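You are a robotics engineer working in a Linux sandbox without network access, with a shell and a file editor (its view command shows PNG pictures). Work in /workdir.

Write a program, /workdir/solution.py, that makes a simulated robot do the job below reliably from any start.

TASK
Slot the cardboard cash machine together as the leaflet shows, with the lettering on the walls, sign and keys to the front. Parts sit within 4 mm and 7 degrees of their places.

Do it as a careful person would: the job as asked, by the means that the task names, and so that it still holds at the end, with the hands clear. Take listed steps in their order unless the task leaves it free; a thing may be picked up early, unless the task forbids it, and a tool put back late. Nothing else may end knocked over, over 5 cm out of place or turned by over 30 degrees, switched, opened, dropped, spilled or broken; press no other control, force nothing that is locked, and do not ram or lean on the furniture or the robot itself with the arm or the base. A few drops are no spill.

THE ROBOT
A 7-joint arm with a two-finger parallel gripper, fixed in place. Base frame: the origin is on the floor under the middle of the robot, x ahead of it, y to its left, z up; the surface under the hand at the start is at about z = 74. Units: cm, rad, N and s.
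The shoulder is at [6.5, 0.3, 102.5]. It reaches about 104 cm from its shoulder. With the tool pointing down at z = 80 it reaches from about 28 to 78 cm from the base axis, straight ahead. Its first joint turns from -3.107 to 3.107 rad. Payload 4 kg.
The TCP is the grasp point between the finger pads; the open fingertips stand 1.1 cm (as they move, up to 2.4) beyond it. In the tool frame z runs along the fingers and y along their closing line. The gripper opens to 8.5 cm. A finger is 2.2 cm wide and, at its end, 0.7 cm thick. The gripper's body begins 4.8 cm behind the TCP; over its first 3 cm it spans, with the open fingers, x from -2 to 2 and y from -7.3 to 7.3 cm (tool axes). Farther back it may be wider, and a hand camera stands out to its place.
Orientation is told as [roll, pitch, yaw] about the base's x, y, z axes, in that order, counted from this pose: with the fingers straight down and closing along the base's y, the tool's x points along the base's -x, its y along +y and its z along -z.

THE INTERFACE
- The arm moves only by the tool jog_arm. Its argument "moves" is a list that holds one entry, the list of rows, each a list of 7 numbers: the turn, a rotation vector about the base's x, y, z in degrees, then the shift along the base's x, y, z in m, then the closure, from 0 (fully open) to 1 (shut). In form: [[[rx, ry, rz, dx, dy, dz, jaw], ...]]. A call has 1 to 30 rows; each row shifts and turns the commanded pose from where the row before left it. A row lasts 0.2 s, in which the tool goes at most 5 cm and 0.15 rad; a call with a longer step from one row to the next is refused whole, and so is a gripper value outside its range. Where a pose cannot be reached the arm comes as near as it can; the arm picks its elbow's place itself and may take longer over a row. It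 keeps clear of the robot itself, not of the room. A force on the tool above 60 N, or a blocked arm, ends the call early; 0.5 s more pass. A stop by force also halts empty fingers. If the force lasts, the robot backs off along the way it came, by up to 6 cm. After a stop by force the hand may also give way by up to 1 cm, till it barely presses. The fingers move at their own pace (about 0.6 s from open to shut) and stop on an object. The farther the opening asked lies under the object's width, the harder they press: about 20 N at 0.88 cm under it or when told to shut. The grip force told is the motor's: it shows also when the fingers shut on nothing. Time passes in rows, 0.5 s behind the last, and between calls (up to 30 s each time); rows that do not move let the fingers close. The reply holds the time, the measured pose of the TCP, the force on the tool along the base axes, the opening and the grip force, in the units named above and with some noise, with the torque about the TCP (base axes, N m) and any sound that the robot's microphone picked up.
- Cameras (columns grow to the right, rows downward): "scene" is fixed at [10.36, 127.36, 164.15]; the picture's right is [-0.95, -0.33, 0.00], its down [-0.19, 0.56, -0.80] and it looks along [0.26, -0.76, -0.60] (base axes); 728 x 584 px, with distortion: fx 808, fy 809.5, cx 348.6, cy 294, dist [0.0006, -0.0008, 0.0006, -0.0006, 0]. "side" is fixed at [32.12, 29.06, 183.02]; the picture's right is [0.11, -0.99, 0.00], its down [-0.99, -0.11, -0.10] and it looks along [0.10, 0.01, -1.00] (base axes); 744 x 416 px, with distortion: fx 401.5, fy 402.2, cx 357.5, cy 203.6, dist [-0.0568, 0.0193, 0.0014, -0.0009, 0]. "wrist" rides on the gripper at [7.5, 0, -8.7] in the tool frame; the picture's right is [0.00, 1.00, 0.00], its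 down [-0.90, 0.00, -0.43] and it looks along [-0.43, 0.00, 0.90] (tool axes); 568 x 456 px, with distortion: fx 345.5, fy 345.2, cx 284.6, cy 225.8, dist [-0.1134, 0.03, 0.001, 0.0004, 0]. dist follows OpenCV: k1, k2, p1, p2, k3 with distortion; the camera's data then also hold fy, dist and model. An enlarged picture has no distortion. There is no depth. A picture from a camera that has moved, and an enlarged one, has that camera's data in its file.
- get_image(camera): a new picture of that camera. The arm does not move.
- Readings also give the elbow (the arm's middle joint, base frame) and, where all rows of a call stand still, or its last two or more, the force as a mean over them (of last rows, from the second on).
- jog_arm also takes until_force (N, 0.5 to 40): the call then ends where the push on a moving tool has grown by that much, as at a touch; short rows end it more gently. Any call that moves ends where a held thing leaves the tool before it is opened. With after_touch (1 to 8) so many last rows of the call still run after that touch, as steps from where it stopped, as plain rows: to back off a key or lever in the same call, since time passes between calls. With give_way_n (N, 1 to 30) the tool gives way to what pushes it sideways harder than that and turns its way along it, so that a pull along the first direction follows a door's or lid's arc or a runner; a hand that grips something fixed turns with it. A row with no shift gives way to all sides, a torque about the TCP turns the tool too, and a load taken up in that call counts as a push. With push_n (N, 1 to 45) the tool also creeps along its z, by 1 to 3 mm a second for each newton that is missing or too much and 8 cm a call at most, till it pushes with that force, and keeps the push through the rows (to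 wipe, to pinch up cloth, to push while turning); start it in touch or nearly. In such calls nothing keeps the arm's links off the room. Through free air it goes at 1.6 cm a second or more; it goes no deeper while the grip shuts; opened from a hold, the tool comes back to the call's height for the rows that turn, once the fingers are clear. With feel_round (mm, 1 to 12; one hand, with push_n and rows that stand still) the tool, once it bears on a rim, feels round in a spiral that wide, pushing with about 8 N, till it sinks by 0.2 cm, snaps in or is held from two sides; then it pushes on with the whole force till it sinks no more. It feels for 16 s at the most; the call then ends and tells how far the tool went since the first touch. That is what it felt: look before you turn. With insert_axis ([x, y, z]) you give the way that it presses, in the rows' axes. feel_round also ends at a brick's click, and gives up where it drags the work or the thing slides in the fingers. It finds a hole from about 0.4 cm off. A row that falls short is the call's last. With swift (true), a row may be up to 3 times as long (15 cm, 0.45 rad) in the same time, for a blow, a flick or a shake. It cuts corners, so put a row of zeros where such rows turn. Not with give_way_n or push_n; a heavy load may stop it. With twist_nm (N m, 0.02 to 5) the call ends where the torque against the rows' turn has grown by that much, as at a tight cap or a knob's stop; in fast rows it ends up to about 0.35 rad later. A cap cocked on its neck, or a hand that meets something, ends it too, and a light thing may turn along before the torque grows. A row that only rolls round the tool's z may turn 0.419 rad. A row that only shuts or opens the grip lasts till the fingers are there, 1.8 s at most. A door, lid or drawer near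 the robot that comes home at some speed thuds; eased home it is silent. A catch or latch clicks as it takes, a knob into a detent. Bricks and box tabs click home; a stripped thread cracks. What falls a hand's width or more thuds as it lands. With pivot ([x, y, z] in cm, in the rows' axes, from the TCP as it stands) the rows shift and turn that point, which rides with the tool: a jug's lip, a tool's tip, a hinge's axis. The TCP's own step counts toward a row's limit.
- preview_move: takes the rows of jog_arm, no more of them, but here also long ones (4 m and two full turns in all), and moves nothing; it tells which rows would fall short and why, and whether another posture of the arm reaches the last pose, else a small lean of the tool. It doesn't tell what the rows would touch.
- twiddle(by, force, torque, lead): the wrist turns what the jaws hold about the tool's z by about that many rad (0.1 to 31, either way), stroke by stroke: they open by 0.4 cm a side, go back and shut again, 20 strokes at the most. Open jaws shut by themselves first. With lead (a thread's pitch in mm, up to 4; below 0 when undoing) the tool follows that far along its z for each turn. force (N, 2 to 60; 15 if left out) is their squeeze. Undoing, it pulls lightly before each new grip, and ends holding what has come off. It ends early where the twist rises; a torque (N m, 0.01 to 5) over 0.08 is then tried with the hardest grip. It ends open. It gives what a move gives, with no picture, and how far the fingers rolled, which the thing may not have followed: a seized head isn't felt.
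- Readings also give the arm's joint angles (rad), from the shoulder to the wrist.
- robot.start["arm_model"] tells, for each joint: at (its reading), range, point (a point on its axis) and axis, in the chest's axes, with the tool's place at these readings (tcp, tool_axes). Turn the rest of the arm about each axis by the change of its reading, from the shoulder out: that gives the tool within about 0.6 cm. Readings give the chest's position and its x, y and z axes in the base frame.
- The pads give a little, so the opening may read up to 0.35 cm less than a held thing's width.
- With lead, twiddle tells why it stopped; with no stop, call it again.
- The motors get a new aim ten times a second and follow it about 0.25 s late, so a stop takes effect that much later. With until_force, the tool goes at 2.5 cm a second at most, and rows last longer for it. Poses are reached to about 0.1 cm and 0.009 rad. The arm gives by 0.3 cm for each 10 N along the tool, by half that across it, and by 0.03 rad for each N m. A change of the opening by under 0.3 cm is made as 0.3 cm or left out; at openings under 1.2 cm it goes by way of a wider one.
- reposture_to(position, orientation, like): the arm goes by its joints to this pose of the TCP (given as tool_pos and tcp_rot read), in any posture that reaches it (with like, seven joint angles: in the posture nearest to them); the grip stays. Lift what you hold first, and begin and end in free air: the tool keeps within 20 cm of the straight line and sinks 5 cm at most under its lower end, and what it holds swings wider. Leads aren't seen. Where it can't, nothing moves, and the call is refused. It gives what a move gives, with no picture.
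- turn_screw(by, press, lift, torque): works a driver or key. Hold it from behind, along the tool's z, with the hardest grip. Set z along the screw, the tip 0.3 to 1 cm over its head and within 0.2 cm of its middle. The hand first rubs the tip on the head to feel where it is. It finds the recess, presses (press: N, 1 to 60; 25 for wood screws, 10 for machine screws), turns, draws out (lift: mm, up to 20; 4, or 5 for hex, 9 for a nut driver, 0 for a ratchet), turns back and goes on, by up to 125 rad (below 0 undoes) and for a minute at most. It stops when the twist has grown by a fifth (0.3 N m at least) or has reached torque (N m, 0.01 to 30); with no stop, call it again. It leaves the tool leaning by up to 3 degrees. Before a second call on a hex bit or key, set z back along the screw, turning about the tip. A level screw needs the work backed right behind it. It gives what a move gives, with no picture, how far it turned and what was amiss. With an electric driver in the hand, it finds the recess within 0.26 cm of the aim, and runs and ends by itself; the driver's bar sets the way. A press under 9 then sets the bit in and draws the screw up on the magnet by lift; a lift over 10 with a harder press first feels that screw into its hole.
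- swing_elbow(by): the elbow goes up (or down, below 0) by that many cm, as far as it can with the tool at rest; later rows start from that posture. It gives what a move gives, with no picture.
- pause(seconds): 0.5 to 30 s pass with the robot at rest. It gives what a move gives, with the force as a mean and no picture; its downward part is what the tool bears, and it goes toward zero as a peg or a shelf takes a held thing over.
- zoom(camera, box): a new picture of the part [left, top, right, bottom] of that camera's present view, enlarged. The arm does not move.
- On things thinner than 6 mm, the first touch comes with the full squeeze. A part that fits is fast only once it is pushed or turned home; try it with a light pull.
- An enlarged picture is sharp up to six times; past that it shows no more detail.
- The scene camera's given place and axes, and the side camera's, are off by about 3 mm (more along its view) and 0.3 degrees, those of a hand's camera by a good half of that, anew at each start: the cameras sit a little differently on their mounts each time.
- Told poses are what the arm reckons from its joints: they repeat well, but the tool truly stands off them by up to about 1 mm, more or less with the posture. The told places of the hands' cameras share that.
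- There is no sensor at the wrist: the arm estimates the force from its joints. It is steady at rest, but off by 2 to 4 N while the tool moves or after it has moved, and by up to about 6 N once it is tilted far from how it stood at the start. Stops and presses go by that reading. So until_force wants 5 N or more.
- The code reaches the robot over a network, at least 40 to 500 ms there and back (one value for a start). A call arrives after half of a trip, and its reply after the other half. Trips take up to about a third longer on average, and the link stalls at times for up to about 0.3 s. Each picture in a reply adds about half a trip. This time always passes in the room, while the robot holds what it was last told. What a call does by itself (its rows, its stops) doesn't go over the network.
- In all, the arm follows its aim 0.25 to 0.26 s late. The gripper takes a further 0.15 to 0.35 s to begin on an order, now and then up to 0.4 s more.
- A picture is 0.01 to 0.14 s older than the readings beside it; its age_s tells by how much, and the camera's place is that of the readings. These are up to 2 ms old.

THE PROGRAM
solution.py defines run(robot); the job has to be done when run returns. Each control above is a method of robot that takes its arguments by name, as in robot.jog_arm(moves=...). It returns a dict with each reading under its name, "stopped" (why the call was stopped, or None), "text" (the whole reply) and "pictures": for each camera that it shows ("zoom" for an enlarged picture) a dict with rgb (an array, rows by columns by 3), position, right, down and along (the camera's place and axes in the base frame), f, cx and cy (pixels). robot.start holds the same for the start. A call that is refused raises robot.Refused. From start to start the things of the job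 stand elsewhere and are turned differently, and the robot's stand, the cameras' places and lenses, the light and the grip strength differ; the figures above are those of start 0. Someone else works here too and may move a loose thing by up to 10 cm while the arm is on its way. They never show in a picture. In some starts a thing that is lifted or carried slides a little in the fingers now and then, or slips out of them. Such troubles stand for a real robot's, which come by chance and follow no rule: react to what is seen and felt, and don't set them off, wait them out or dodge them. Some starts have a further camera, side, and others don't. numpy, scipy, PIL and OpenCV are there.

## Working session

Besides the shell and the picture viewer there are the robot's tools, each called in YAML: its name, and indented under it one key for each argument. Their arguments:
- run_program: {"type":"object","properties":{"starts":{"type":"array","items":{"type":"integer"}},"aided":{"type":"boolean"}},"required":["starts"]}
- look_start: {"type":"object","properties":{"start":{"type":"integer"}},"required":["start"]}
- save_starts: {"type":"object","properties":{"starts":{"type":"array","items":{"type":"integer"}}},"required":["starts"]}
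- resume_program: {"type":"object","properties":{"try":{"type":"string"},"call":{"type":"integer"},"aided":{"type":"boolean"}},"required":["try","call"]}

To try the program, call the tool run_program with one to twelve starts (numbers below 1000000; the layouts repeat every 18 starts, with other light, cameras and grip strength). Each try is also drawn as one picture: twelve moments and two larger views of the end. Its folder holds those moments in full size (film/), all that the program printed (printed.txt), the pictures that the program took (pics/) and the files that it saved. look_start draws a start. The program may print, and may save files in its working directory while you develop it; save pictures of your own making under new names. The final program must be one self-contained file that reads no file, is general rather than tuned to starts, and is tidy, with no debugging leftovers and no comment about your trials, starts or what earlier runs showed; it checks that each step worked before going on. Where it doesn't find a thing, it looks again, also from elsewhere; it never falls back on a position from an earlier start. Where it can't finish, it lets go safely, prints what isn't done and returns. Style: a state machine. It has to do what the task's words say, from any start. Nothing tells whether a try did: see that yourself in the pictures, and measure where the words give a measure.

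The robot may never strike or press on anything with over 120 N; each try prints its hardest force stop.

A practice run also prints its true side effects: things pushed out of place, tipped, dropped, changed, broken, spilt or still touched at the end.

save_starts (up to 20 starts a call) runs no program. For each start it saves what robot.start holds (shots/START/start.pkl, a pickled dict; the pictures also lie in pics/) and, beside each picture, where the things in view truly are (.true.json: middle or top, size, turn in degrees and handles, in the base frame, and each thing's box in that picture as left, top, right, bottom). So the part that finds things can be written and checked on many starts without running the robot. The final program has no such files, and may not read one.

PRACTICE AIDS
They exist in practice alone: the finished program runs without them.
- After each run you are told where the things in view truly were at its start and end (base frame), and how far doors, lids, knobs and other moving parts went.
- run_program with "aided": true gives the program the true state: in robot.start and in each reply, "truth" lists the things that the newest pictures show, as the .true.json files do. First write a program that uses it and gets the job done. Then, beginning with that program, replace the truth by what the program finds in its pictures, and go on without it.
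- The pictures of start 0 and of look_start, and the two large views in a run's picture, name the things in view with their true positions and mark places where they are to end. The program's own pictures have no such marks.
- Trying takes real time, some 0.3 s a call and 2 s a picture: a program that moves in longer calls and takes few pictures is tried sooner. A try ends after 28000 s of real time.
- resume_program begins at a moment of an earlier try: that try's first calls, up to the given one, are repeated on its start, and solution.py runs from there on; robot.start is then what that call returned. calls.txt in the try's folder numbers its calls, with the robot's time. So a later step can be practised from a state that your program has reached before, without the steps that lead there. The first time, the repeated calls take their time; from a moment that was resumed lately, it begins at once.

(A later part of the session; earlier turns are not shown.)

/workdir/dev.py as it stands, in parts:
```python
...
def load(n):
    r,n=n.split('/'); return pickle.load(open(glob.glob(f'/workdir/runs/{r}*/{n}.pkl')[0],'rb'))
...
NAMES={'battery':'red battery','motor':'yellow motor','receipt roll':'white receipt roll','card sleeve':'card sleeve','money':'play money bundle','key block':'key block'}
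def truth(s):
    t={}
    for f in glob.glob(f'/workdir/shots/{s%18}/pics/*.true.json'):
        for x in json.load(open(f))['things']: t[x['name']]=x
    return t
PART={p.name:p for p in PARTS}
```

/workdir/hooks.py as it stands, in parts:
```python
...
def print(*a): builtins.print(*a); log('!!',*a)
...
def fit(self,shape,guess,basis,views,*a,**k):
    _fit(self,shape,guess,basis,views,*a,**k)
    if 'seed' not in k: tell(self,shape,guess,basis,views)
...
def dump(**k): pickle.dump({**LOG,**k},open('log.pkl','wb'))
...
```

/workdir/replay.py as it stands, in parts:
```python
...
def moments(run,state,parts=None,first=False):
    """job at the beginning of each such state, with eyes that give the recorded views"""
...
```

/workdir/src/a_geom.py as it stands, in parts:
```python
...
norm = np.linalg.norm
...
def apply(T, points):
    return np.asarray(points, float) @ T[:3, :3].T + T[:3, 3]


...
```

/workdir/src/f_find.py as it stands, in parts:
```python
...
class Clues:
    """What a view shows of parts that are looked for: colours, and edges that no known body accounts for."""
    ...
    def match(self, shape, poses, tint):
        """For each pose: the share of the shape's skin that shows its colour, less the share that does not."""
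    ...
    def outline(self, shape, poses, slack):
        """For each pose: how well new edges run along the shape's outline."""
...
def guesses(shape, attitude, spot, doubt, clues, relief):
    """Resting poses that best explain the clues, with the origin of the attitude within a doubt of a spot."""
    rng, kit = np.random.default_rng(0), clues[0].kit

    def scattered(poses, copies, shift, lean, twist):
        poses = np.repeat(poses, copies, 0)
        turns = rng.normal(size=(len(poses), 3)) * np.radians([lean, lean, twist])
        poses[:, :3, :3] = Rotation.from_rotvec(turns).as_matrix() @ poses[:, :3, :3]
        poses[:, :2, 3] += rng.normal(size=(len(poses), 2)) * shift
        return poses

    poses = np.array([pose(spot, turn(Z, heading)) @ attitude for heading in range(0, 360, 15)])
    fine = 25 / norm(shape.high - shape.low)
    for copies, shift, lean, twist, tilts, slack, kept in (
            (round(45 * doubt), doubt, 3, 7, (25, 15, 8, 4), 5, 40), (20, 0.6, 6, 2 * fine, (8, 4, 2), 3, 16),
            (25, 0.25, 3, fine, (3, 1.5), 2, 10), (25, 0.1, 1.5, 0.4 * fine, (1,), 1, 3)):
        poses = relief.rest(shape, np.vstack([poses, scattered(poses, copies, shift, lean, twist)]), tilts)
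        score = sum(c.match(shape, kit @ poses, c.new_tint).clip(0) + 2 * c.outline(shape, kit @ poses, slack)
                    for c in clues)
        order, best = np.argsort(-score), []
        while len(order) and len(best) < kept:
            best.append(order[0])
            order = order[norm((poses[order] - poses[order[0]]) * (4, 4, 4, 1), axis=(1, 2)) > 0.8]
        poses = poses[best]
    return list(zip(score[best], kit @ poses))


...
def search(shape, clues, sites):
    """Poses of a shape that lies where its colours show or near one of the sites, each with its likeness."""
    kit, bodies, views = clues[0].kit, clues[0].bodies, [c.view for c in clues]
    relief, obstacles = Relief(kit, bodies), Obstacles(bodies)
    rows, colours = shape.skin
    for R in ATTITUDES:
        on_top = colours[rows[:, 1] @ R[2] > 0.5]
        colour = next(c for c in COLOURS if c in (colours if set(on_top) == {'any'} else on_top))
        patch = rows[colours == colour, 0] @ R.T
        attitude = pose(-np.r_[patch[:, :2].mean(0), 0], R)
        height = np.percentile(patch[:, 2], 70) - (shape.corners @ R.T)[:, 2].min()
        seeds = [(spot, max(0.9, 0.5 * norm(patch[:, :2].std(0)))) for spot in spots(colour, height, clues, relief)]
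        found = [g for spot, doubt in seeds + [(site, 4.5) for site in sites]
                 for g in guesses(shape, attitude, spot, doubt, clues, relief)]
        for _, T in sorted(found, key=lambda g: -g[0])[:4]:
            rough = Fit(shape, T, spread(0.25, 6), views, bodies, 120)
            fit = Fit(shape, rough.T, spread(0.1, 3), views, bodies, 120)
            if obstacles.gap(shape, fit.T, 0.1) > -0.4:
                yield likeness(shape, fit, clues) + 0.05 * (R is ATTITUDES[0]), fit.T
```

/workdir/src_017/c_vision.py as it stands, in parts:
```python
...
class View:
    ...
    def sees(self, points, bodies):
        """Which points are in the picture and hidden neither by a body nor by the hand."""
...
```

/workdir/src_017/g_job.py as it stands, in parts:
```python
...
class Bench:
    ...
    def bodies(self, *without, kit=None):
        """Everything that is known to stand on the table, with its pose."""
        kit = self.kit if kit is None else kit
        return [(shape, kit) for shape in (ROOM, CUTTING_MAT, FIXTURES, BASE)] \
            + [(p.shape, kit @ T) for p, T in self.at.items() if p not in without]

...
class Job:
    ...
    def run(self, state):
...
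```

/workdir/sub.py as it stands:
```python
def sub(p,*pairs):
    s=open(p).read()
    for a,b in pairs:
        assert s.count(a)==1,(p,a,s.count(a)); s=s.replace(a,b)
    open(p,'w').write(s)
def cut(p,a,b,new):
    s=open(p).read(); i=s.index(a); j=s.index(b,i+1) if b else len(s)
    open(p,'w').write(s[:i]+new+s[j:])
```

```bash
cd /workdir && ls -d runs/011* | tr '\n' ' '; cat > t31.py <<'E'
from replay import *
from multiprocessing import Pool
def feats(shape,fit,clues):
    T=fit.T[None]
    m=sorted(c.match(shape,T,c.tint)[0] for c in clues); n=sorted(c.match(shape,T,c.new_tint)[0] for c in clues); o=sorted(c.outline(shape,T,1)[0] for c in clues)
    return dict(sup=fit.support,mer=fit.merit,cnt=fit.count,m=np.mean(m[-2:]),n=np.mean(n[-2:]),o=np.mean(o[-2:]),ms=np.sum(np.clip(m,0,9)),os=np.sum(o),T=fit.T)
REC=[]
_l=likeness
def likeness(shape,fit,clues):
    REC.append(feats(shape,fit,clues)); return _l(shape,fit,clues)
def one(run):
    j=next(moments(run,'scan')); s=int(run.split('start')[1]); t=truth(s); b=j.bench; K=b.kit
    clues=[Clues(v,K,b.bodies()) for v in j.views[:7]]; out=[]
    for n,tn in NAMES.items():
        tt=t.get(tn); m=360 if n in('motor','key block') else 180
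        if not tt: continue
        REC.clear(); list(search(PART[n].shape,clues,[]))
        for f in REC:
            T=f['T']; R=T[:3,:3]; d=norm(T[:3,3]-tt['centre'])
            dy=(np.degrees(np.arctan2(R[1,0],R[0,0]))-(0 if n=='motor' else 90)-tt['yaw']+m/2)%m-m/2
            dy*=n!='receipt roll' and tt['tilt']<40
            tl=np.degrees(np.arccos(R[2,2]))-tt['tilt']
            if n in('money','motor','receipt roll') and tl>90: tl=180-tl
            f.update(run=run,part=n,d=d,dy=dy,tl=tl,good=d<.7 and abs(dy)<12 and abs(tl)<14); out.append(f)
    return out
if __name__=='__main__':
    R=sum(Pool(2).map(one,[os.path.basename(d) for d in sorted(glob.glob('runs/01[67]*'))],1),[])
    pickle.dump(R,open('v/cands.pkl','wb'))
E
export OMP_NUM_THREADS=1 OPENBLAS_NUM_THREADS=1; time python t31.py
```

```text
runs/011_start0 runs/011_start1 runs/011_start10 runs/011_start11 runs/011_start12 runs/011_start13 runs/011_start14 runs/011_start16 runs/011_start17 runs/011_start3 runs/011_start7 runs/011_start8 
Still running in the background as job /tmp/bash_jobs.1000/27dbfdae9a18 (pid 6202).
```

```bash
sleep 120; cat /tmp/bash_jobs.1000/27dbfdae9a18/stderr; cd /workdir; cat > t32.py <<'E'
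import pickle,numpy as np,itertools
R=pickle.load(open('v/cands.pkl','rb'))
G={}
for r in R: G.setdefault((r['part'],r['run']),[]).append(r)
def ev(name,f,verbose=False):
    marg=[];tr=[];far=[]
    for k,rs in sorted(G.items()):
        g=max([(f(r),i) for i,r in enumerate(rs) if r['good']],default=(0,-1)); b=max([(f(r),i) for i,r in enumerate(rs) if not r['good']],default=(0,-1))
        marg.append(g[0]-b[0]); tr.append(g[0]); far.append(max([f(r) for r in rs if r['d']>2.5],default=0))
        if verbose and (g[0]-b[0]<0.04):
            x=rs[b[1]];y=rs[g[1]]; print('  ',k,f"{g[0]:.2f} vs {b[0]:.2f} d{x['d']:.1f} y{x['dy']:.0f} t{x['tl']:.0f}",' '.join(f"{q}{y[q]:.2f}/{x[q]:.2f}" for q in('sup','mer','m','n','o')))
    print(name,'wrong',sum(m<0 for m in marg),'margin',np.percentile(marg,(0,5,20,50)).round(2),'true',np.percentile(tr,(0,5,20,50)).round(2),'far',np.percentile(far,(80,95,100)).round(2))
if __name__=='__main__':
    for q in('sup','mer','m','n','o'): ev(q,lambda r:r[q])
    ev('old',lambda r:r['sup']*np.interp(r['m'],(-.3,.15,1.5),(0,.9,1.2)))
    ev('mix',lambda r:r['mer']+.25*r['m']+.3*r['o'],True)
E
python t32.py
```

```text
real	10m47.223s
user	20m31.616s
sys	0m24.208sTraceback (most recent call last):
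  File "/workdir/t32.py", line 14, in <module>
    for q in('sup','mer','m','n','o'): ev(q,lambda r:r[q])
                                       ~~^^^^^^^^^^^^^^^^^
  File "/workdir/t32.py", line 12, in ev
    print(name,'wrong',sum(m<0 for m in marg),'margin',np.percentile(marg,(0,5,20,50)).round(2),'true',np.percentile(tr,(0,5,20,50)).round(2),'far',np.percentile(far,(80,95,100)).round(2))
                                                       ~~~~~~~~~~~~~^^^^^^^^^^^^^^^^^^
    return _quantile_unchecked(
        a, q, axis, out, overwrite_input, method, keepdims, weights)
    return _ureduce(a,
                    func=_quantile_ureduce_func,
    ...<5 lines>...
                    overwrite_input=overwrite_input,
                    method=method)
    r = func(a, **kwargs)
    result = _quantile(arr,
                       quantiles=q,
    ...<2 lines>...
                       out=out,
                       weights=wgt)
    slices_having_nans = np.isnan(arr[-1, ...])
                                  ~~~^^^^^^^^^
IndexError: index -1 is out of bounds for axis 0 with size 0
```

```bash
cd /workdir && sed -i 's/^def one(run):/import dev; dev.likeness=likeness\ndef one(run):/' t31.py && export OMP_NUM_THREADS=1 OPENBLAS_NUM_THREADS=1 && python - <<'E' 2>&1 | head -40
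import cProfile,pstats
from t31 import *
for k in list(NAMES)[2:]: del NAMES[k]
cProfile.run("r=one('017_start23')",'v/prof'); print(len(r))
pstats.Stats('v/prof').sort_stats('cumtime').print_stats(22)
E
```

```text
48
Sat Dec 26 13:46:12 2026    v/prof

         5579538 function calls (5578506 primitive calls) in 33.169 seconds

   Ordered by: cumulative time
   List reduced from 582 to 22 due to restriction <22>

   ncalls  tottime  percall  cumtime  percall filename:lineno(function)
      2/1    0.000    0.000   33.170   33.170 {built-in method builtins.exec}
        1    0.000    0.000   33.170   33.170 <string>:1(<module>)
        1    0.002    0.002   33.170   33.170 /workdir/t31.py:12(one)
       50    0.007    0.000   32.856    0.657 /workdir/src/f_find.py:246(search)
       36    0.116    0.003   20.534    0.570 /workdir/src/f_find.py:213(guesses)
3312/2304    0.024    0.000   20.232    0.009 {built-in method builtins.sum}
     1152    0.101    0.000   18.477    0.016 /workdir/src/f_find.py:230(<genexpr>)
       96    0.028    0.000   10.787    0.112 /workdir/src/c_vision.py:128(__init__)
     1344    2.148    0.002   10.327    0.008 /workdir/src/f_find.py:132(outline)
     2016    1.121    0.001    8.284    0.004 /workdir/src/f_find.py:120(match)
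     2016    0.459    0.000    8.140    0.004 /workdir/src/c_vision.py:63(__init__)
    22790    4.690    0.000    6.482    0.000 /workdir/src/c_vision.py:24(project)
     2030    0.154    0.000    6.212    0.003 /workdir/src/c_vision.py:51(sees)
    30945    0.196    0.000    5.897    0.000 /workdir/src/a_geom.py:249(blocks)
     4032    2.280    0.001    5.455    0.001 /workdir/src/f_find.py:137(<genexpr>)
    76082    1.517    0.000    4.835    0.000 /workdir/src/a_geom.py:143(blocks)
   591574    4.401    0.000    4.401    0.000 {method 'reduce' of 'numpy.ufunc' objects}
     9029    0.742    0.000    2.552    0.000 /workdir/src/c_vision.py:43(shows)
      192    0.103    0.001    1.885    0.010 /workdir/src/c_vision.py:149(search)
      144    0.214    0.001    1.823    0.013 /workdir/src/f_find.py:171(rest)
    10545    0.010    0.000    1.822    0.000 {method 'all' of 'numpy.ndarray' objects}
```

```bash
cd /workdir && python - <<'E'
from sub import *
sub('src/f_find.py',("""    rng, kit = np.random.default_rng(0), clues[0].kit

    def scattered""","""    rng, kit = np.random.default_rng(0), clues[0].kit
    around = apply(kit, spot + doubt * np.array([X, -X, Y, -Y, 0 * Z]))
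    clues = sorted(clues, key=lambda c: -c.view.sees(around, c.bodies).sum() - c.per_cm / 100)[:4]

    def scattered"""),
("sorted(found, key=lambda g: -g[0])[:4]","sorted(found, key=lambda g: -g[0])[:3]"))
E
export OMP_NUM_THREADS=1 OPENBLAS_NUM_THREADS=1; (time python t31.py; python t32.py) > v/t31.txt 2>&1 &
sleep 20; echo started
```

```text
started
```

```bash
sleep 240; cat /workdir/v/t31.txt
```

```text
(no output)
```

```bash
cd /workdir && wc -l src/*.py && cat v/t31.txt | tail -40 && ps aux | grep python | head
```

```text
  293 src/a_geom.py
  222 src/b_parts.py
  207 src/c_vision.py
  209 src/d_arm.py
  104 src/e_plan.py
  148 src/e_qgrasp.py
  266 src/f_find.py
  547 src/g_job.py
    7 src/z_run.py
 2003 total
agent     6434  0.0  0.0   4320  2620 ?        S    13:52   0:00 grep python
```

```bash
cd /workdir && cat src/a_geom.py src/b_parts.py
```

```text
from functools import cached_property, lru_cache
from itertools import compress

import cv2
import numpy as np
from scipy.linalg import block_diag
from scipy.ndimage import maximum_filter1d
from scipy.optimize import least_squares
from scipy.spatial.transform import Rotation
from scipy.special import expit

# ----------------------------------------------------------------------------
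# Poses (4 x 4, cm) and solids
# ----------------------------------------------------------------------------

X, Y, Z = np.eye(3)
norm = np.linalg.norm


def unit(v):
    v = np.asarray(v, float)
    return v / np.maximum(norm(v, axis=-1, keepdims=True), 1e-12)


def thinned(rows, most):
    return rows[np.linspace(0, len(rows) - 1, most).astype(int)] if len(rows) > most else rows


def pose(p=(0, 0, 0), R=None):
    T = np.eye(4)
    T[:3, 3] = p
    if R is not None:
        T[:3, :3] = R
    return T


def turn(axis, degrees):
    return Rotation.from_rotvec(unit(axis) * np.radians(degrees)).as_matrix()


def inv(T):
    return pose(-T[:3, :3].T @ T[:3, 3], T[:3, :3].T)


def apply(T, points):
    return np.asarray(points, float) @ T[:3, :3].T + T[:3, 3]


def step(d):
    """The pose of a shift and a rotation vector, given as six numbers."""
    return pose(d[:3], Rotation.from_rotvec(d[3:]).as_matrix())


def unstep(T):
    return np.r_[T[:3, 3], Rotation.from_matrix(T[:3, :3]).as_rotvec()]


def shifted(T, d):
    return pose(d) @ T


def apart(A, B):
    """The distance (cm) and the angle (degrees) between two poses."""
    d = unstep(inv(A) @ B)
    return norm(d[:3]), np.degrees(norm(d[3:]))


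def between(A, B, share):
    """The pose that lies this share of the straight way from A to B."""
    return A @ step(unstep(inv(A) @ B) * share)


def spread(shift, degrees, axes=None, pivot=(0, 0, 0)):
    """A 6 x 6 basis of likely pose errors, along and about axes through a pivot."""
    axes = np.eye(3) if axes is None else axes
    B = np.zeros((6, 6))
    B[:3, :3] = axes * np.broadcast_to(shift, 3)
    B[3:, 3:] = axes * np.radians(np.broadcast_to(degrees, 3))
    B[:3, 3:] = np.cross(pivot, B[3:, 3:].T).T
    return B


def rect(u, v, width, height):
    w, h = width / 2, height / 2
    return [(u - w, v - h), (u + w, v - h), (u + w, v + h), (u - w, v + h)]


def circle(u, v, diameter, sides=28):
    a = np.arange(sides) * 2 * np.pi / sides
    return np.c_[u + diameter / 2 * np.cos(a), v + diameter / 2 * np.sin(a)]


def rounded(u, v, width, height, radius):
    a = np.radians([0, 30, 60, 90])
    corners = rect(u, v, width - 2 * radius, height - 2 * radius)
    return [(x + radius * np.cos(b), y + radius * np.sin(b))
            for k, (x, y) in enumerate(corners) for b in a + np.pi * (1 + k / 2)]


class Prism:
    """An outline with holes, drawn out from lo to hi along the axis 'x', 'y' or 'z'.

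    The outline's coordinates are the two other axes, in alphabetical order.
    rims: which of its two ends have edges that show.
    """

    def __init__(self, axis, lo, hi, outline, holes=(), colour='card', rims=(True, True)):
        k = 'xyz'.index(axis)
        self.axes = np.eye(3)[[i for i in range(3) if i != k] + [k]]
        self.lo, self.hi, self.colour, self.rims = lo, hi, colour, rims
        starts, ends, before = [], [], []
        for i, loop in enumerate([outline, *holes]):
            a = np.array(loop, float)
            if (cv2.contourArea(a.astype(np.float32), True) > 0) != (i == 0):
                a = a[::-1]
            starts.append(a)
            ends.append(np.roll(a, -1, 0))
            before.append(np.roll(a, 1, 0))
        self.a, self.b, before = np.vstack(starts), np.vstack(ends), np.vstack(before)
        self.out = unit((self.b - self.a)[:, ::-1] * [1, -1])
        self.out_before = unit((self.a - before)[:, ::-1] * [1, -1])
        self.low, self.high = np.r_[self.a.min(0), lo], np.r_[self.a.max(0), hi]

    def lift(self, uv, w):
        return np.c_[uv, np.broadcast_to(w, len(uv))] @ self.axes

    def encloses(self, uv):
        u, v = uv[:, :1], uv[:, 1:2]
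        (au, av), (bu, bv) = self.a.T, self.b.T
        crossing = ((av > v) != (bv > v)) & (u < au + (v - av) * (bu - au) / (bv - av + 1e-12))
        return crossing.sum(1) % 2 == 1

    def gaps(self, points):
        """The distance of each point from the solid, negative inside it."""
        p = points @ self.axes.T
        e = self.b - self.a
        d = p[:, None, :2] - self.a
        t = np.clip((d * e).sum(2) / (e * e).sum(1), 0, 1)
        side = norm(d - t[..., None] * e, axis=2).min(1) * np.where(self.encloses(p), -1, 1)
        cap = np.maximum(self.lo - p[:, 2], p[:, 2] - self.hi)
        return np.hypot(side.clip(0), cap.clip(0)) + np.minimum(np.maximum(side, cap), 0)

    def blocks(self, points, eye):
        """Whether the solid lies between each point and the eye."""
        p = points @ self.axes.T
        d = self.axes @ eye - p
        d[np.abs(d) < 1e-9] = 1e-9
        t = np.sort([(self.low + 0.01 - p) / d, (self.high - 0.01 - p) / d], 0)
        t0, t1 = t[0].max(1).clip(0.04 / norm(d, axis=1)), t[1].min(1).clip(None, 1)
        hit = t0 < t1
        if hit.any():
            s = p[hit, :2] + t0[hit, None] * d[hit, :2]
            r = (t1 - t0)[hit, None] * d[hit, :2]
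            e, g = self.b - self.a, self.a - s[:, None]
            det = r[:, :1] * e[:, 1] - r[:, 1:] * e[:, 0] + 1e-12
            along = (g[..., 0] * e[:, 1] - g[..., 1] * e[:, 0]) / det
            on = (g[..., 0] * r[:, 1:] - g[..., 1] * r[:, :1]) / det
            hit[hit] = self.encloses(s) | ((along > 0) & (along < 1) & (on > 0) & (on < 1)).any(1)
        return hit

    def edges(self, spacing):
        """Points on the convex edges, each with its direction and its two faces' normals."""
        rows = []
        up = self.axes[2]
        a0, a1 = self.lift(self.a, self.lo), self.lift(self.a, self.hi)
        run, out = self.lift(self.b - self.a, 0), self.lift(self.out, 0)
        before = self.lift(self.out_before, 0)
        for i in range(len(self.a)):
            lines = list(compress([(a0[i], run[i], -up, out[i]), (a1[i], run[i], up, out[i])], self.rims))
            if before[i] @ run[i] < 0:
                lines.append((a0[i], a1[i] - a0[i], before[i], out[i]))
            for start, d, n1, n2 in lines:
                n = max(1, round(norm(d) / spacing))
                rows += [(start + d * (j + 0.5) / n, unit(d), n1, n2) for j in range(n)]
        return np.array(rows)

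    def skin(self, spacing):
        """Points on the faces, each with its normal."""
        n = np.maximum(2, np.round((self.high - self.low) / spacing)).astype(int)
        u, v, w = (self.low[i] + (np.arange(n[i]) + 0.5) / n[i] * (self.high - self.low)[i]
                   for i in range(3))
        uv = np.stack(np.meshgrid(u, v), -1).reshape(-1, 2)
        uv = uv[self.encloses(uv)]
        rows = [(p, s * self.axes[2]) for h, s in ((self.lo, -1), (self.hi, 1))
                for p in self.lift(uv, h)]
        ends = np.cumsum(norm(self.b - self.a, axis=1))
        for s in np.arange(spacing / 2, ends[-1], spacing):
            i = np.searchsorted(ends, s)
            at = self.b[i] - unit(self.b[i] - self.a[i]) * (ends[i] - s)
            rows += [(np.r_[at, h] @ self.axes, np.r_[self.out[i], 0] @ self.axes) for h in w]
        return np.array(rows)


def box(x, y, z, colour='card'):
    return Prism('z', z[0], z[1], rect(np.mean(x), np.mean(y), np.ptp(x), np.ptp(y)), colour=colour)


def soft_box(middle, size, radius, colour):
    """The three prisms that make up a box with rounded edges."""
    return [Prism(axis, middle[k] - size[k] / 2 + radius, middle[k] + size[k] / 2 - radius,
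                  rounded(*np.delete(middle, k), *np.delete(size, k), radius), colour=colour, rims=(False, False))
            for k, axis in enumerate('xyz')]


class Shape:
    """A rigid body made of prisms. Each prism in `paint` colours the surface within it."""

    def __init__(self, *prisms, spacing=0.3, paint=()):
        self.prisms, self.spacing, self.paint = prisms, spacing, paint
        self.corners = np.vstack([p.lift(p.a, h) for p in prisms for h in (p.lo, p.hi)])
        self.low, self.high = self.corners.min(0), self.corners.max(0)

    @cached_property
    def edges(self):
        return np.vstack([self.exposed(p, p.edges(self.spacing)) for p in self.prisms])

    @cached_property
    def skin(self):
        """Points on the surface with their normals, and the names of their colours."""
        skins = [self.exposed(p, p.skin(2 * self.spacing)) for p in self.prisms]
        rows = np.vstack(skins)
        colours = np.array([p.colour for p, s in zip(self.prisms, skins) for _ in s], object)
        for patch in self.paint:
            colours[patch.gaps(rows[:, 0]) < 0] = patch.colour
        return rows, colours

    @cached_property
    def middle(self):
        return self.skin[0][:, 0].mean(0)

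    def exposed(self, prism, rows):
        for other in self.prisms:
            if other is not prism:
                rows = rows[other.gaps(rows[:, 0]) > -0.01]
        return rows

    def gaps(self, T, points, within=2.0):
        """The points' distances from the body at the pose T, told up to a limit."""
        p = apply(inv(T), points)
        gap = np.full(len(p), within)
        close = np.flatnonzero(((p > self.low - within) & (p < self.high + within)).all(1))
        for prism in self.prisms if len(close) else ():
            q = p[close] @ prism.axes.T
            near = close[((q > prism.low - within) & (q < prism.high + within)).all(1)]
            if len(near):
                gap[near] = np.minimum(gap[near], prism.gaps(p[near]))
        return gap

    def blocks(self, T, points, eye):
        back = inv(T)
        p, eye = apply(back, points), apply(back, eye)
        lowest, highest = np.minimum(p.min(0), eye), np.maximum(p.max(0), eye)
        if (lowest > self.high).any() or (highest < self.low).any():
            return np.zeros(len(p), bool)
        return np.any([prism.blocks(p, eye) for prism in self.prisms], 0)


class Group:
    """Several bodies, each a shape with its pose, taken as one."""

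    def __init__(self, bodies):
        self.bodies = list(bodies)
        self.edges = np.vstack([shape.edges @ T[:3, :3].T + np.outer([1, 0, 0, 0], T[:3, 3])
                                for shape, T in self.bodies])

    def blocks(self, T, points, eye):
        return np.any([shape.blocks(T @ at, points, eye) for shape, at in self.bodies], 0)


class Obstacles:
    """Bodies that a moving shape has to keep clear of."""

    def __init__(self, bodies):
        self.bodies = list(bodies)
        self.points = Group(self.bodies).edges[:, 0]
        corners = [apply(T, shape.corners) for shape, T in self.bodies]
        self.low, self.high = (np.array([f(c, 0) for c in corners]) for f in (np.min, np.max))

    def gap(self, shape, T, within):
        """The least distance of the shape at the pose T from them, told up to a limit."""
        corners = apply(T, shape.corners)
        low, high = corners.min(0) - within, corners.max(0) + within
        near = self.points[((self.points > low) & (self.points < high)).all(1)]
        gap = shape.gaps(T, near, within).min(initial=within)
        for i in np.flatnonzero(((self.high > low) & (self.low < high)).all(1)):
            body, at = self.bodies[i]
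            gap = min(gap, body.gaps(at, corners, within).min())
        return gap

    def gaps(self, points, within):
        """The points' distances from them, told up to a limit."""
        flat = points.reshape(-1, 3)
        return np.min([shape.gaps(T, flat, within) for shape, T in self.bodies], 0).reshape(points.shape[:-1])

# ----------------------------------------------------------------------------
# The kit. Its frame: origin in the middle of the base's top, x to the back,
# y to the left. Each part has these axes when it sits in its place.
# ----------------------------------------------------------------------------

MAT, TABLE = -1.8, -2.6
BOARD = 0.3


def notch(u, edge, end, width=0.68):
    """A slot with a flared mouth, for an outline that runs along `edge` toward lower u."""
    w, flare = width / 2, edge + 0.5 * np.sign(end - edge)
    return [(u + w + 0.2, edge), (u + w, flare), (u + w, end),
            (u - w, end), (u - w, flare), (u - w - 0.2, edge)]


def tab(u, edge, end, width):
    """A tab with cut corners, for an outline that runs along `edge` toward lower u."""
    w, cut = width / 2, end - 0.4 * np.sign(end - edge)
    return [(u + w, edge), (u + w, cut), (u + w - 0.2, end),
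            (u - w + 0.2, end), (u - w, cut), (u - w, edge)]


def cross_wall(height, slots, holes=(), paint=()):
    h = height / 2
    outline = [(10.2, -h), *notch(8.5, -h, slots - h), *notch(-8.5, -h, slots - h),
               (-10.2, -h), (-10.2, h), (10.2, h)]
    return Shape(Prism('x', -BOARD, BOARD, outline, holes), paint=paint)


BASE_SLOTS = [rect(x, y, 3.06, 0.65) for x in (-4.2, 4.2) for y in (-8.5, 8.5)] \
    + [rect(-2.25, y, 5.06, 0.65) for y in (6.8, -0.45)]
POCKETS = {'red': (4.5, -4.03, 1.82, 2.75), 'yellow': (-2.82, -3.15, 6.3, 2.31),
           'blue': (-2.82, -6.35, 6.3, 1.92)}
PEG = (4.8, 3.0)
BASE = Shape(Prism('z', -0.6, 0, rounded(0, 0, 17.65, 22.43, 0.5),
                   BASE_SLOTS + [rect(*p) for p in POCKETS.values()]),
             Prism('z', 0, 3.6, circle(*PEG, 0.6, 16), rims=(True, False)))
PAINTED_RINGS = [Prism('z', 0, 0.002, rounded(x, y, w + 0.54, h + 0.54, 0.5), rims=(False, True))
                 for x, y, w, h in POCKETS.values()]
BASE.edges = np.vstack([BASE.edges[BASE.edges[:, 0, 2] > -0.01], *(ring.edges(0.3) for ring in PAINTED_RINGS)])

BATTERY = Shape(Prism('z', -2.38, 2.0, rounded(0, 0, 1.7, 2.6, 0.2), colour='red'),
                *(Prism('z', 2.0, 2.4, circle(0, y, 0.7, 12), colour='any', rims=(False, False))
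                  for y in (-0.65, 0.65)), spacing=0.15, paint=[box((-1, 1), (-2, 2), (1, 3), 'any')])
MOTOR = Shape(*soft_box((-1.26, 0, 0), (3.63, 2.2, 1.9), 0.2, 'yellow'),
              Prism('x', 0.555, 2.63, circle(0, 0, 1.92), colour='metal'),
              Prism('x', 2.63, 3.08, circle(0, 0, 1.92), colour='metal', rims=(False, True)), spacing=0.15)
ROLL = Shape(Prism('z', -1.5, 1.5, circle(0, 0, 2.43), [circle(0, 0, 0.8, 16)], 'white'), spacing=0.15)
SLEEVE = Shape(Prism('z', -2.7, 2.7, rect(0, 0, 6.2, 1.8), [rect(0, 0, 5.15, 0.55)]), spacing=0.2,
               paint=[box((-4, 4), (-1, 1), (2.65, 3), 'blue')])
MONEY = Shape(box((-4, 4), (-2.6, 2.6), (-0.6, 0.6), 'mint'), spacing=0.2,
              paint=[box((-0.8, 0.8), (-3, 3), (-1, 1), 'any')])
KEYS = Shape(Prism('z', -0.3, 0.6, rounded(0, 0, 4.4, 5.6, 0.3)),
             Prism('z', -0.6, -0.28, rounded(0, 0, 4.2, 5.4, 0.3), rims=(True, False)),
             *(Prism('z', 0.6, 0.602, rounded(x, y, 1.25, 1.15, 0.3), rims=(False, True))
               for x in (-1.35, 0, 1.35) for y in (-0.5, 0.75, 2)),
             spacing=0.2, paint=[box((-1.9, 0.3), (-2.5, -1.5), (0.55, 1), 'green')])
BEARER = Shape(Prism('y', -BOARD, BOARD, [
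    (3.6, 2.6), *notch(2.2, 2.6, 0.65, 0.66), *notch(-2.2, 2.6, 0.65, 0.66), (-3.6, 2.6),
    (-3.6, -1.4), *tab(0, -1.4, -2.55, 5.0)[::-1], (3.6, -1.4)]), spacing=0.15)
ROLLER = Shape(Prism('y', -4.4, 4.4, circle(0, 0, 0.6, 16)), Prism('y', -3.15, 3.15, circle(0, 0, 1.66)),
               *(Prism('y', y - 0.42, y + 0.42, circle(0, 0, 1.8), colour='red')
                 for y in 1.22 * np.arange(-2, 3)), spacing=0.2)
SIDE = Shape(Prism('y', -BOARD, BOARD, np.add((0, -6.92), [
    (7.8, 14), *notch(6.6, 14, 11), *tab(4.8, 14, 15, 1.6), *notch(3, 14, 11), (1.8, 14), (1.8, 6),
    *tab(-2.5, 6, 7, 2.4), *notch(-6.6, 6, 3), (-7.8, 6), (-7.8, 0),
    *tab(-4.2, 0, -1.15, 3)[::-1], *tab(4.2, 0, -1.15, 3)[::-1], (7.8, 0)])), spacing=0.2)
FRONT = cross_wall(6, 3, [rect(3.2, 0.48, 5.8, 0.75)])
BACK = cross_wall(14, 11)
SCREEN = cross_wall(8, 5, paint=[box((-1, -0.2), (-6.6, 6.6), (-2.3, 3.1), 'teal')])
KNOB = (0.2, 5.8)
DECK_HOLES = [rect(0.65, y, 2.52, 0.74) for y in (-8.5, 8.5)] + [rect(0.35, -6.35, 5.2, 0.5)]
DECK = Shape(Prism('z', -0.3, 0.3, rect(0, 0, 9.3, 20.4), DECK_HOLES + [rect(0.15, 0.5, 4.52, 5.72)]),
             Prism('z', -0.28, 0, rect(0.15, 0.5, 4.7, 5.9), rims=(False, False)),
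             Prism('z', 0.3, 1.8, circle(*KNOB, 1.8), rims=(True, False)))
CARD = Shape(Prism('y', -0.15, 0.15, [(-2.5, 4.1), (2.5, 4.1), *tab(0, 0, -4.1, 5)[1:-1]], colour='purple'),
             spacing=0.15)
ROOF = Shape(Prism('z', -0.3, 0.3, rect(0, 0, 5.8, 20.4),
                   [rect(0, y, 1.72, 0.74) for y in (-8.5, 8.5)] + [rect(0, 0, 0.65, 4.05)]))
SIGN = Shape(Prism('x', -BOARD, BOARD, [(4.5, -1.12), *tab(0, -1.12, -2.27, 4), (-4.5, -1.12),
                                        (-4.5, 2.28), (4.5, 2.28)]),
             spacing=0.2, paint=[box((-1, -0.2), (-5, 5), (-1.1, 3), 'orange')])


def rails(x, y, axis, length, gap=0.36):
    """The two low rails between which a panel stands."""
    spans = [((-length / 2, length / 2), s * np.array([gap, gap + 0.8])) for s in (-1, 1)]
    return [box(x + np.array(u), y + np.array(v), (MAT, MAT + 0.9))
            for u, v in (s if axis == 'x' else s[::-1] for s in spans)]


FIXTURES = Shape(
    box((-8.8, 8.8), (-11.2, 11.2), (MAT, -0.6)),
    *(box((s * 8.85, s * 9.7), (-6.6, 6.6), (MAT, -0.9)) for s in (-1, 1)),
    *(box((-5.2, 5.2), (s * 11.25, s * 12.1), (MAT, -0.9)) for s in (-1, 1)),
    *(r for x in (0, 5, 10) for r in rails(x, -29, 'y', 16.4)),
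    *(r for y in (25.3, 29.5) for r in rails(-15, y, 'x', 5.8)),
    *(r for y in (34, 38.5) for r in rails(-12, y, 'x', 12.5)),
    *rails(-6.1, 19, 'y', 7.2), *rails(-15.4, -32.4, 'x', 4, 0.2),
    *(box((x - 0.85, x + 0.85), (y - 0.3, y + 0.3), (MAT, 0)) for x in (-18, -13) for y in (13.7, 21.3)),
    spacing=0.6)
CUTTING_MAT = Shape(box((-21.3, 12.1), (-40.9, 40.7), (TABLE, MAT)), spacing=0.6)
TABLE_TOP = box((-40, 60), (-90, 90), (TABLE - 5, TABLE))
LEAFLET = Prism('y', -22, 24, [(17, TABLE), (30, 30), (45, TABLE)])
WALL = box((-70, 60), (-75, -63), (TABLE, 70))
CLOTHS = [box((5, 25), (45, 62), (TABLE, 6.5)), box((5, 30), (-62, -42), (TABLE, 0.5))]
ROOM = Shape(TABLE_TOP, LEAFLET, WALL, *CLOTHS, spacing=3)


def faces(axes, size, middle=(0, 0, 0)):
    """Pinches across a block. A pinch is the prism between the pads, with its pose on the part."""
    return [(Prism('xyz'[k], -size[k] / 2, size[k] / 2, rect(0, 0, *np.delete(size, k) - 0.2)), pose(middle))
            for k in map('xyz'.index, axes)]


def diameters(diameter, height, middle=(0, 0, 0)):
    """Pinches across an upright cylinder."""
    prism = Prism('y', -diameter / 2, diameter / 2, rect(0, 0, 0.3, height - 0.2))
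    return [(prism, pose(middle, turn(Z, a))) for a in range(0, 180, 20)]


class Part:
    """A part of the kit.

    place: where its middle belongs. gates: the heights above that at which it has to find an
    opening, each with how far it may then be off along x and y. hosts: the parts that take it.
    rack: where the kit has it standing, if it has a rack. pinches: how it can be held, by
    default by its faces. twins: turns that leave it the same. entry: the height from which it
    goes straight down, by default its first gate. shy: how far to the front of its place it
    comes down, to pass a wall. detour: a way in that spares the arm's reach.
    """

    def __init__(self, name, shape, place, gates, hosts=(), rack=None, pinches=None,
                 twins=(np.eye(3),), entry=None, shy=0.0, detour=None):
        self.name, self.shape, self.place, self.gates, self.hosts = name, shape, pose(place), gates, hosts
        self.rack = None if rack is None else pose(rack)
        self.pinches = pinches or [(shape.prisms[0], np.eye(4))]
        self.twins, self.shy = [pose(R=R) for R in twins], shy
        self.ways = [np.array([*way, (0, 0, 0)], float) for way in ([(0, 0, entry or max(gates))], detour) if way]


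HALF_TURNS = [turn(Z, 0), turn(Z, 180)]
ALL_TURNS = [turn(Z, a) @ turn(X, b) for a in range(0, 360, 60) for b in (0, 180)]
FREE = 9.0
BEARERS, SIDES = ('right bearer', 'left bearer'), ('right side wall', 'left side wall')

# In the order of the leaflet.
PARTS = [
    Part('battery', BATTERY, (*POCKETS['red'][:2], 1.8), {0.6: (0.08, 0.08)},
         pinches=faces('xy', (1.7, 2.6, 4.4), (0, 0, -0.2)), twins=HALF_TURNS),
    Part('motor', MOTOR, (*POCKETS['yellow'][:2], 0.35), {0.6: (0.08, 0.08)},
         pinches=faces('yz', (3.5, 2.2, 1.9), (-1.25, 0, 0))),
    Part('receipt roll', ROLL, (*PEG, 1.5), {3.6: (0.2, 0.2)}, pinches=diameters(2.4, 3), twins=ALL_TURNS, entry=4),
    Part('card sleeve', SLEEVE, (*POCKETS['blue'][:2], 2.1), {0.6: (0.08, 0.08)},
         pinches=faces('xy', (6.2, 1.8, 5.4)), twins=HALF_TURNS),
    *(Part(name, BEARER, (-2.25, y, 1.4), {1.15: (0.18, 0.07)}, rack=(-15, rack, MAT + 2.55))
      for name, y, rack in zip(BEARERS, (-0.45, 6.8), (25.3, 29.5))),
    *(Part(f'{name} roller', ROLLER, (x, 3.175, 2.35), {1.95: (0.15, 0.12)}, BEARERS, (rack, 17.5, -0.3),
           faces('x', (1.8, 5.8, 0.5))) for name, x, rack in (('back', -0.05, -18), ('front', -4.45, -13))),
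    Part('money', MONEY, (-2.1, 3.175, 3.85), {0.75: (0.15, 0.15)}, pinches=faces('xy', (8, 5.2, 1.2)),
         twins=HALF_TURNS),
    *(Part(name, SIDE, (0, y, 6.92), {1.15: (0.18, 0.07)}, rack=(-12, rack, MAT + 8.07))
      for name, y, rack in zip(SIDES, (-8.5, 8.5), (34, 38.5))),
    Part('front wall', FRONT, (-6.6, 0, 3), {3: (0.15, 0.15)}, SIDES, (0, -29, MAT + 3), entry=6),
    Part('back wall', BACK, (6.6, 0, 7), {11: (FREE, 0.15), 3: (0.15, FREE)}, SIDES, (10, -29, MAT + 7),
         entry=14, detour=[(-2.4, 0, 15), (-2.4, 0, 12), (0, 0, 5.5)]),
    Part('screen', SCREEN, (3, 0, 10), {5: (FREE, 0.15), 3: (0.15, FREE)}, SIDES, (5, -29, MAT + 4), entry=8),
    Part('deck', DECK, (-3.15, 0, 6.3), {1.0: (0.15, 0.09)}, SIDES, (5.8, 28.5, -0.3),
         diameters(1.8, 1.4, (*KNOB, 1)), shy=1.0),
    Part('card', CARD, (-2.82, -6.35, 4.5), {6.2: (0.15, 0.11), 4.4: (0.15, 0.11)}, ('deck',),
         (-15.4, -32.4, MAT + 4.1)),
    Part('key block', KEYS, (-3, 0.5, 6.9), {0.3: (0.08, 0.08)}, ('deck',), pinches=faces('xy', (4.4, 5.6, 1.2))),
    Part('roof', ROOF, (4.8, 0, 14.3), {1.0: (0.18, 0.09)}, SIDES, (-6.7, -29, -0.3),
         faces('x', (5.8, 20.4, 0.6))),
    Part('sign', SIGN, (4.8, 0, 15.72), {1.15: (0.07, 0.18)}, ('roof',), (-6.1, 19, MAT + 2.27)),
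]


# ----------------------------------------------------------------------------
# The hand, in the tool's frame
# ----------------------------------------------------------------------------

OPEN = 8.5


def tip(width):
    """How far the fingertips stand beyond the TCP at this opening."""
    return np.sqrt(5.75 ** 2 - (3.7 - (OPEN - width) / 2) ** 2) - 3.3


def pad_prisms(width):
    t = tip(width)
    outline = [(-1.1, t - 3.75), (1.1, t - 3.75), *rounded(0, t - 1, 2.2, 2, 0.37)[8:]]
    return [Prism('y', *sorted((s * width / 2, s * (width / 2 + 0.64))), outline) for s in (-1, 1)]


def finger_prisms(width):
    h, t = width / 2, tip(width)
    link = np.array([(h + 0.1, t - 3.8), (h + 1.4, t - 3.8), (h + 1.4, t - 4.7), (2, -8), (0.6, -8),
                     (h + 0.1, t - 4.8)])
    outer = np.array([(h + 0.7, t - 3.7), (h + 2.9, t - 4.3), (h + 3.2, t - 4.9), (6.8, t - 9),
                      (6.5, t - 10.3), (3, -9), (h + 0.7, t - 5.2)])
    rib = np.array(rect(h + 1.0, t - 2.4, 0.8, 3.6))
    return pad_prisms(width) + [Prism('x', -x, x, outline * (s, 1)) for s in (-1, 1)
                                for x, outline in ((0.8, rib), (1.7, link), (1.2, outer))]


PALM = [Prism('x', -2, 2, [(-2.2, -4.8), (2.2, -4.8), (4.2, -8), (4.2, -10.2), (-4.2, -10.2), (-4.2, -8)]),
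        Prism('z', -33, -10.1, circle(0, 0, 8, 12)), box((-5.4, -3), (-1.7, 1.7), (-12, -8.2)),
        box((3, 7.7), (-4.6, 4.6), (-16.5, -14))]
EYE = (7.5, 0, -8.7)
LENS = box((3.5, 9.8), (-1.7, 1.7), (-12.2, -8.2))


@lru_cache(None)
def hand(width, lens=True):
    return Shape(*finger_prisms(width), *PALM, *[LENS] * lens)


PADS = Shape(*pad_prisms(OPEN), spacing=0.15)
```

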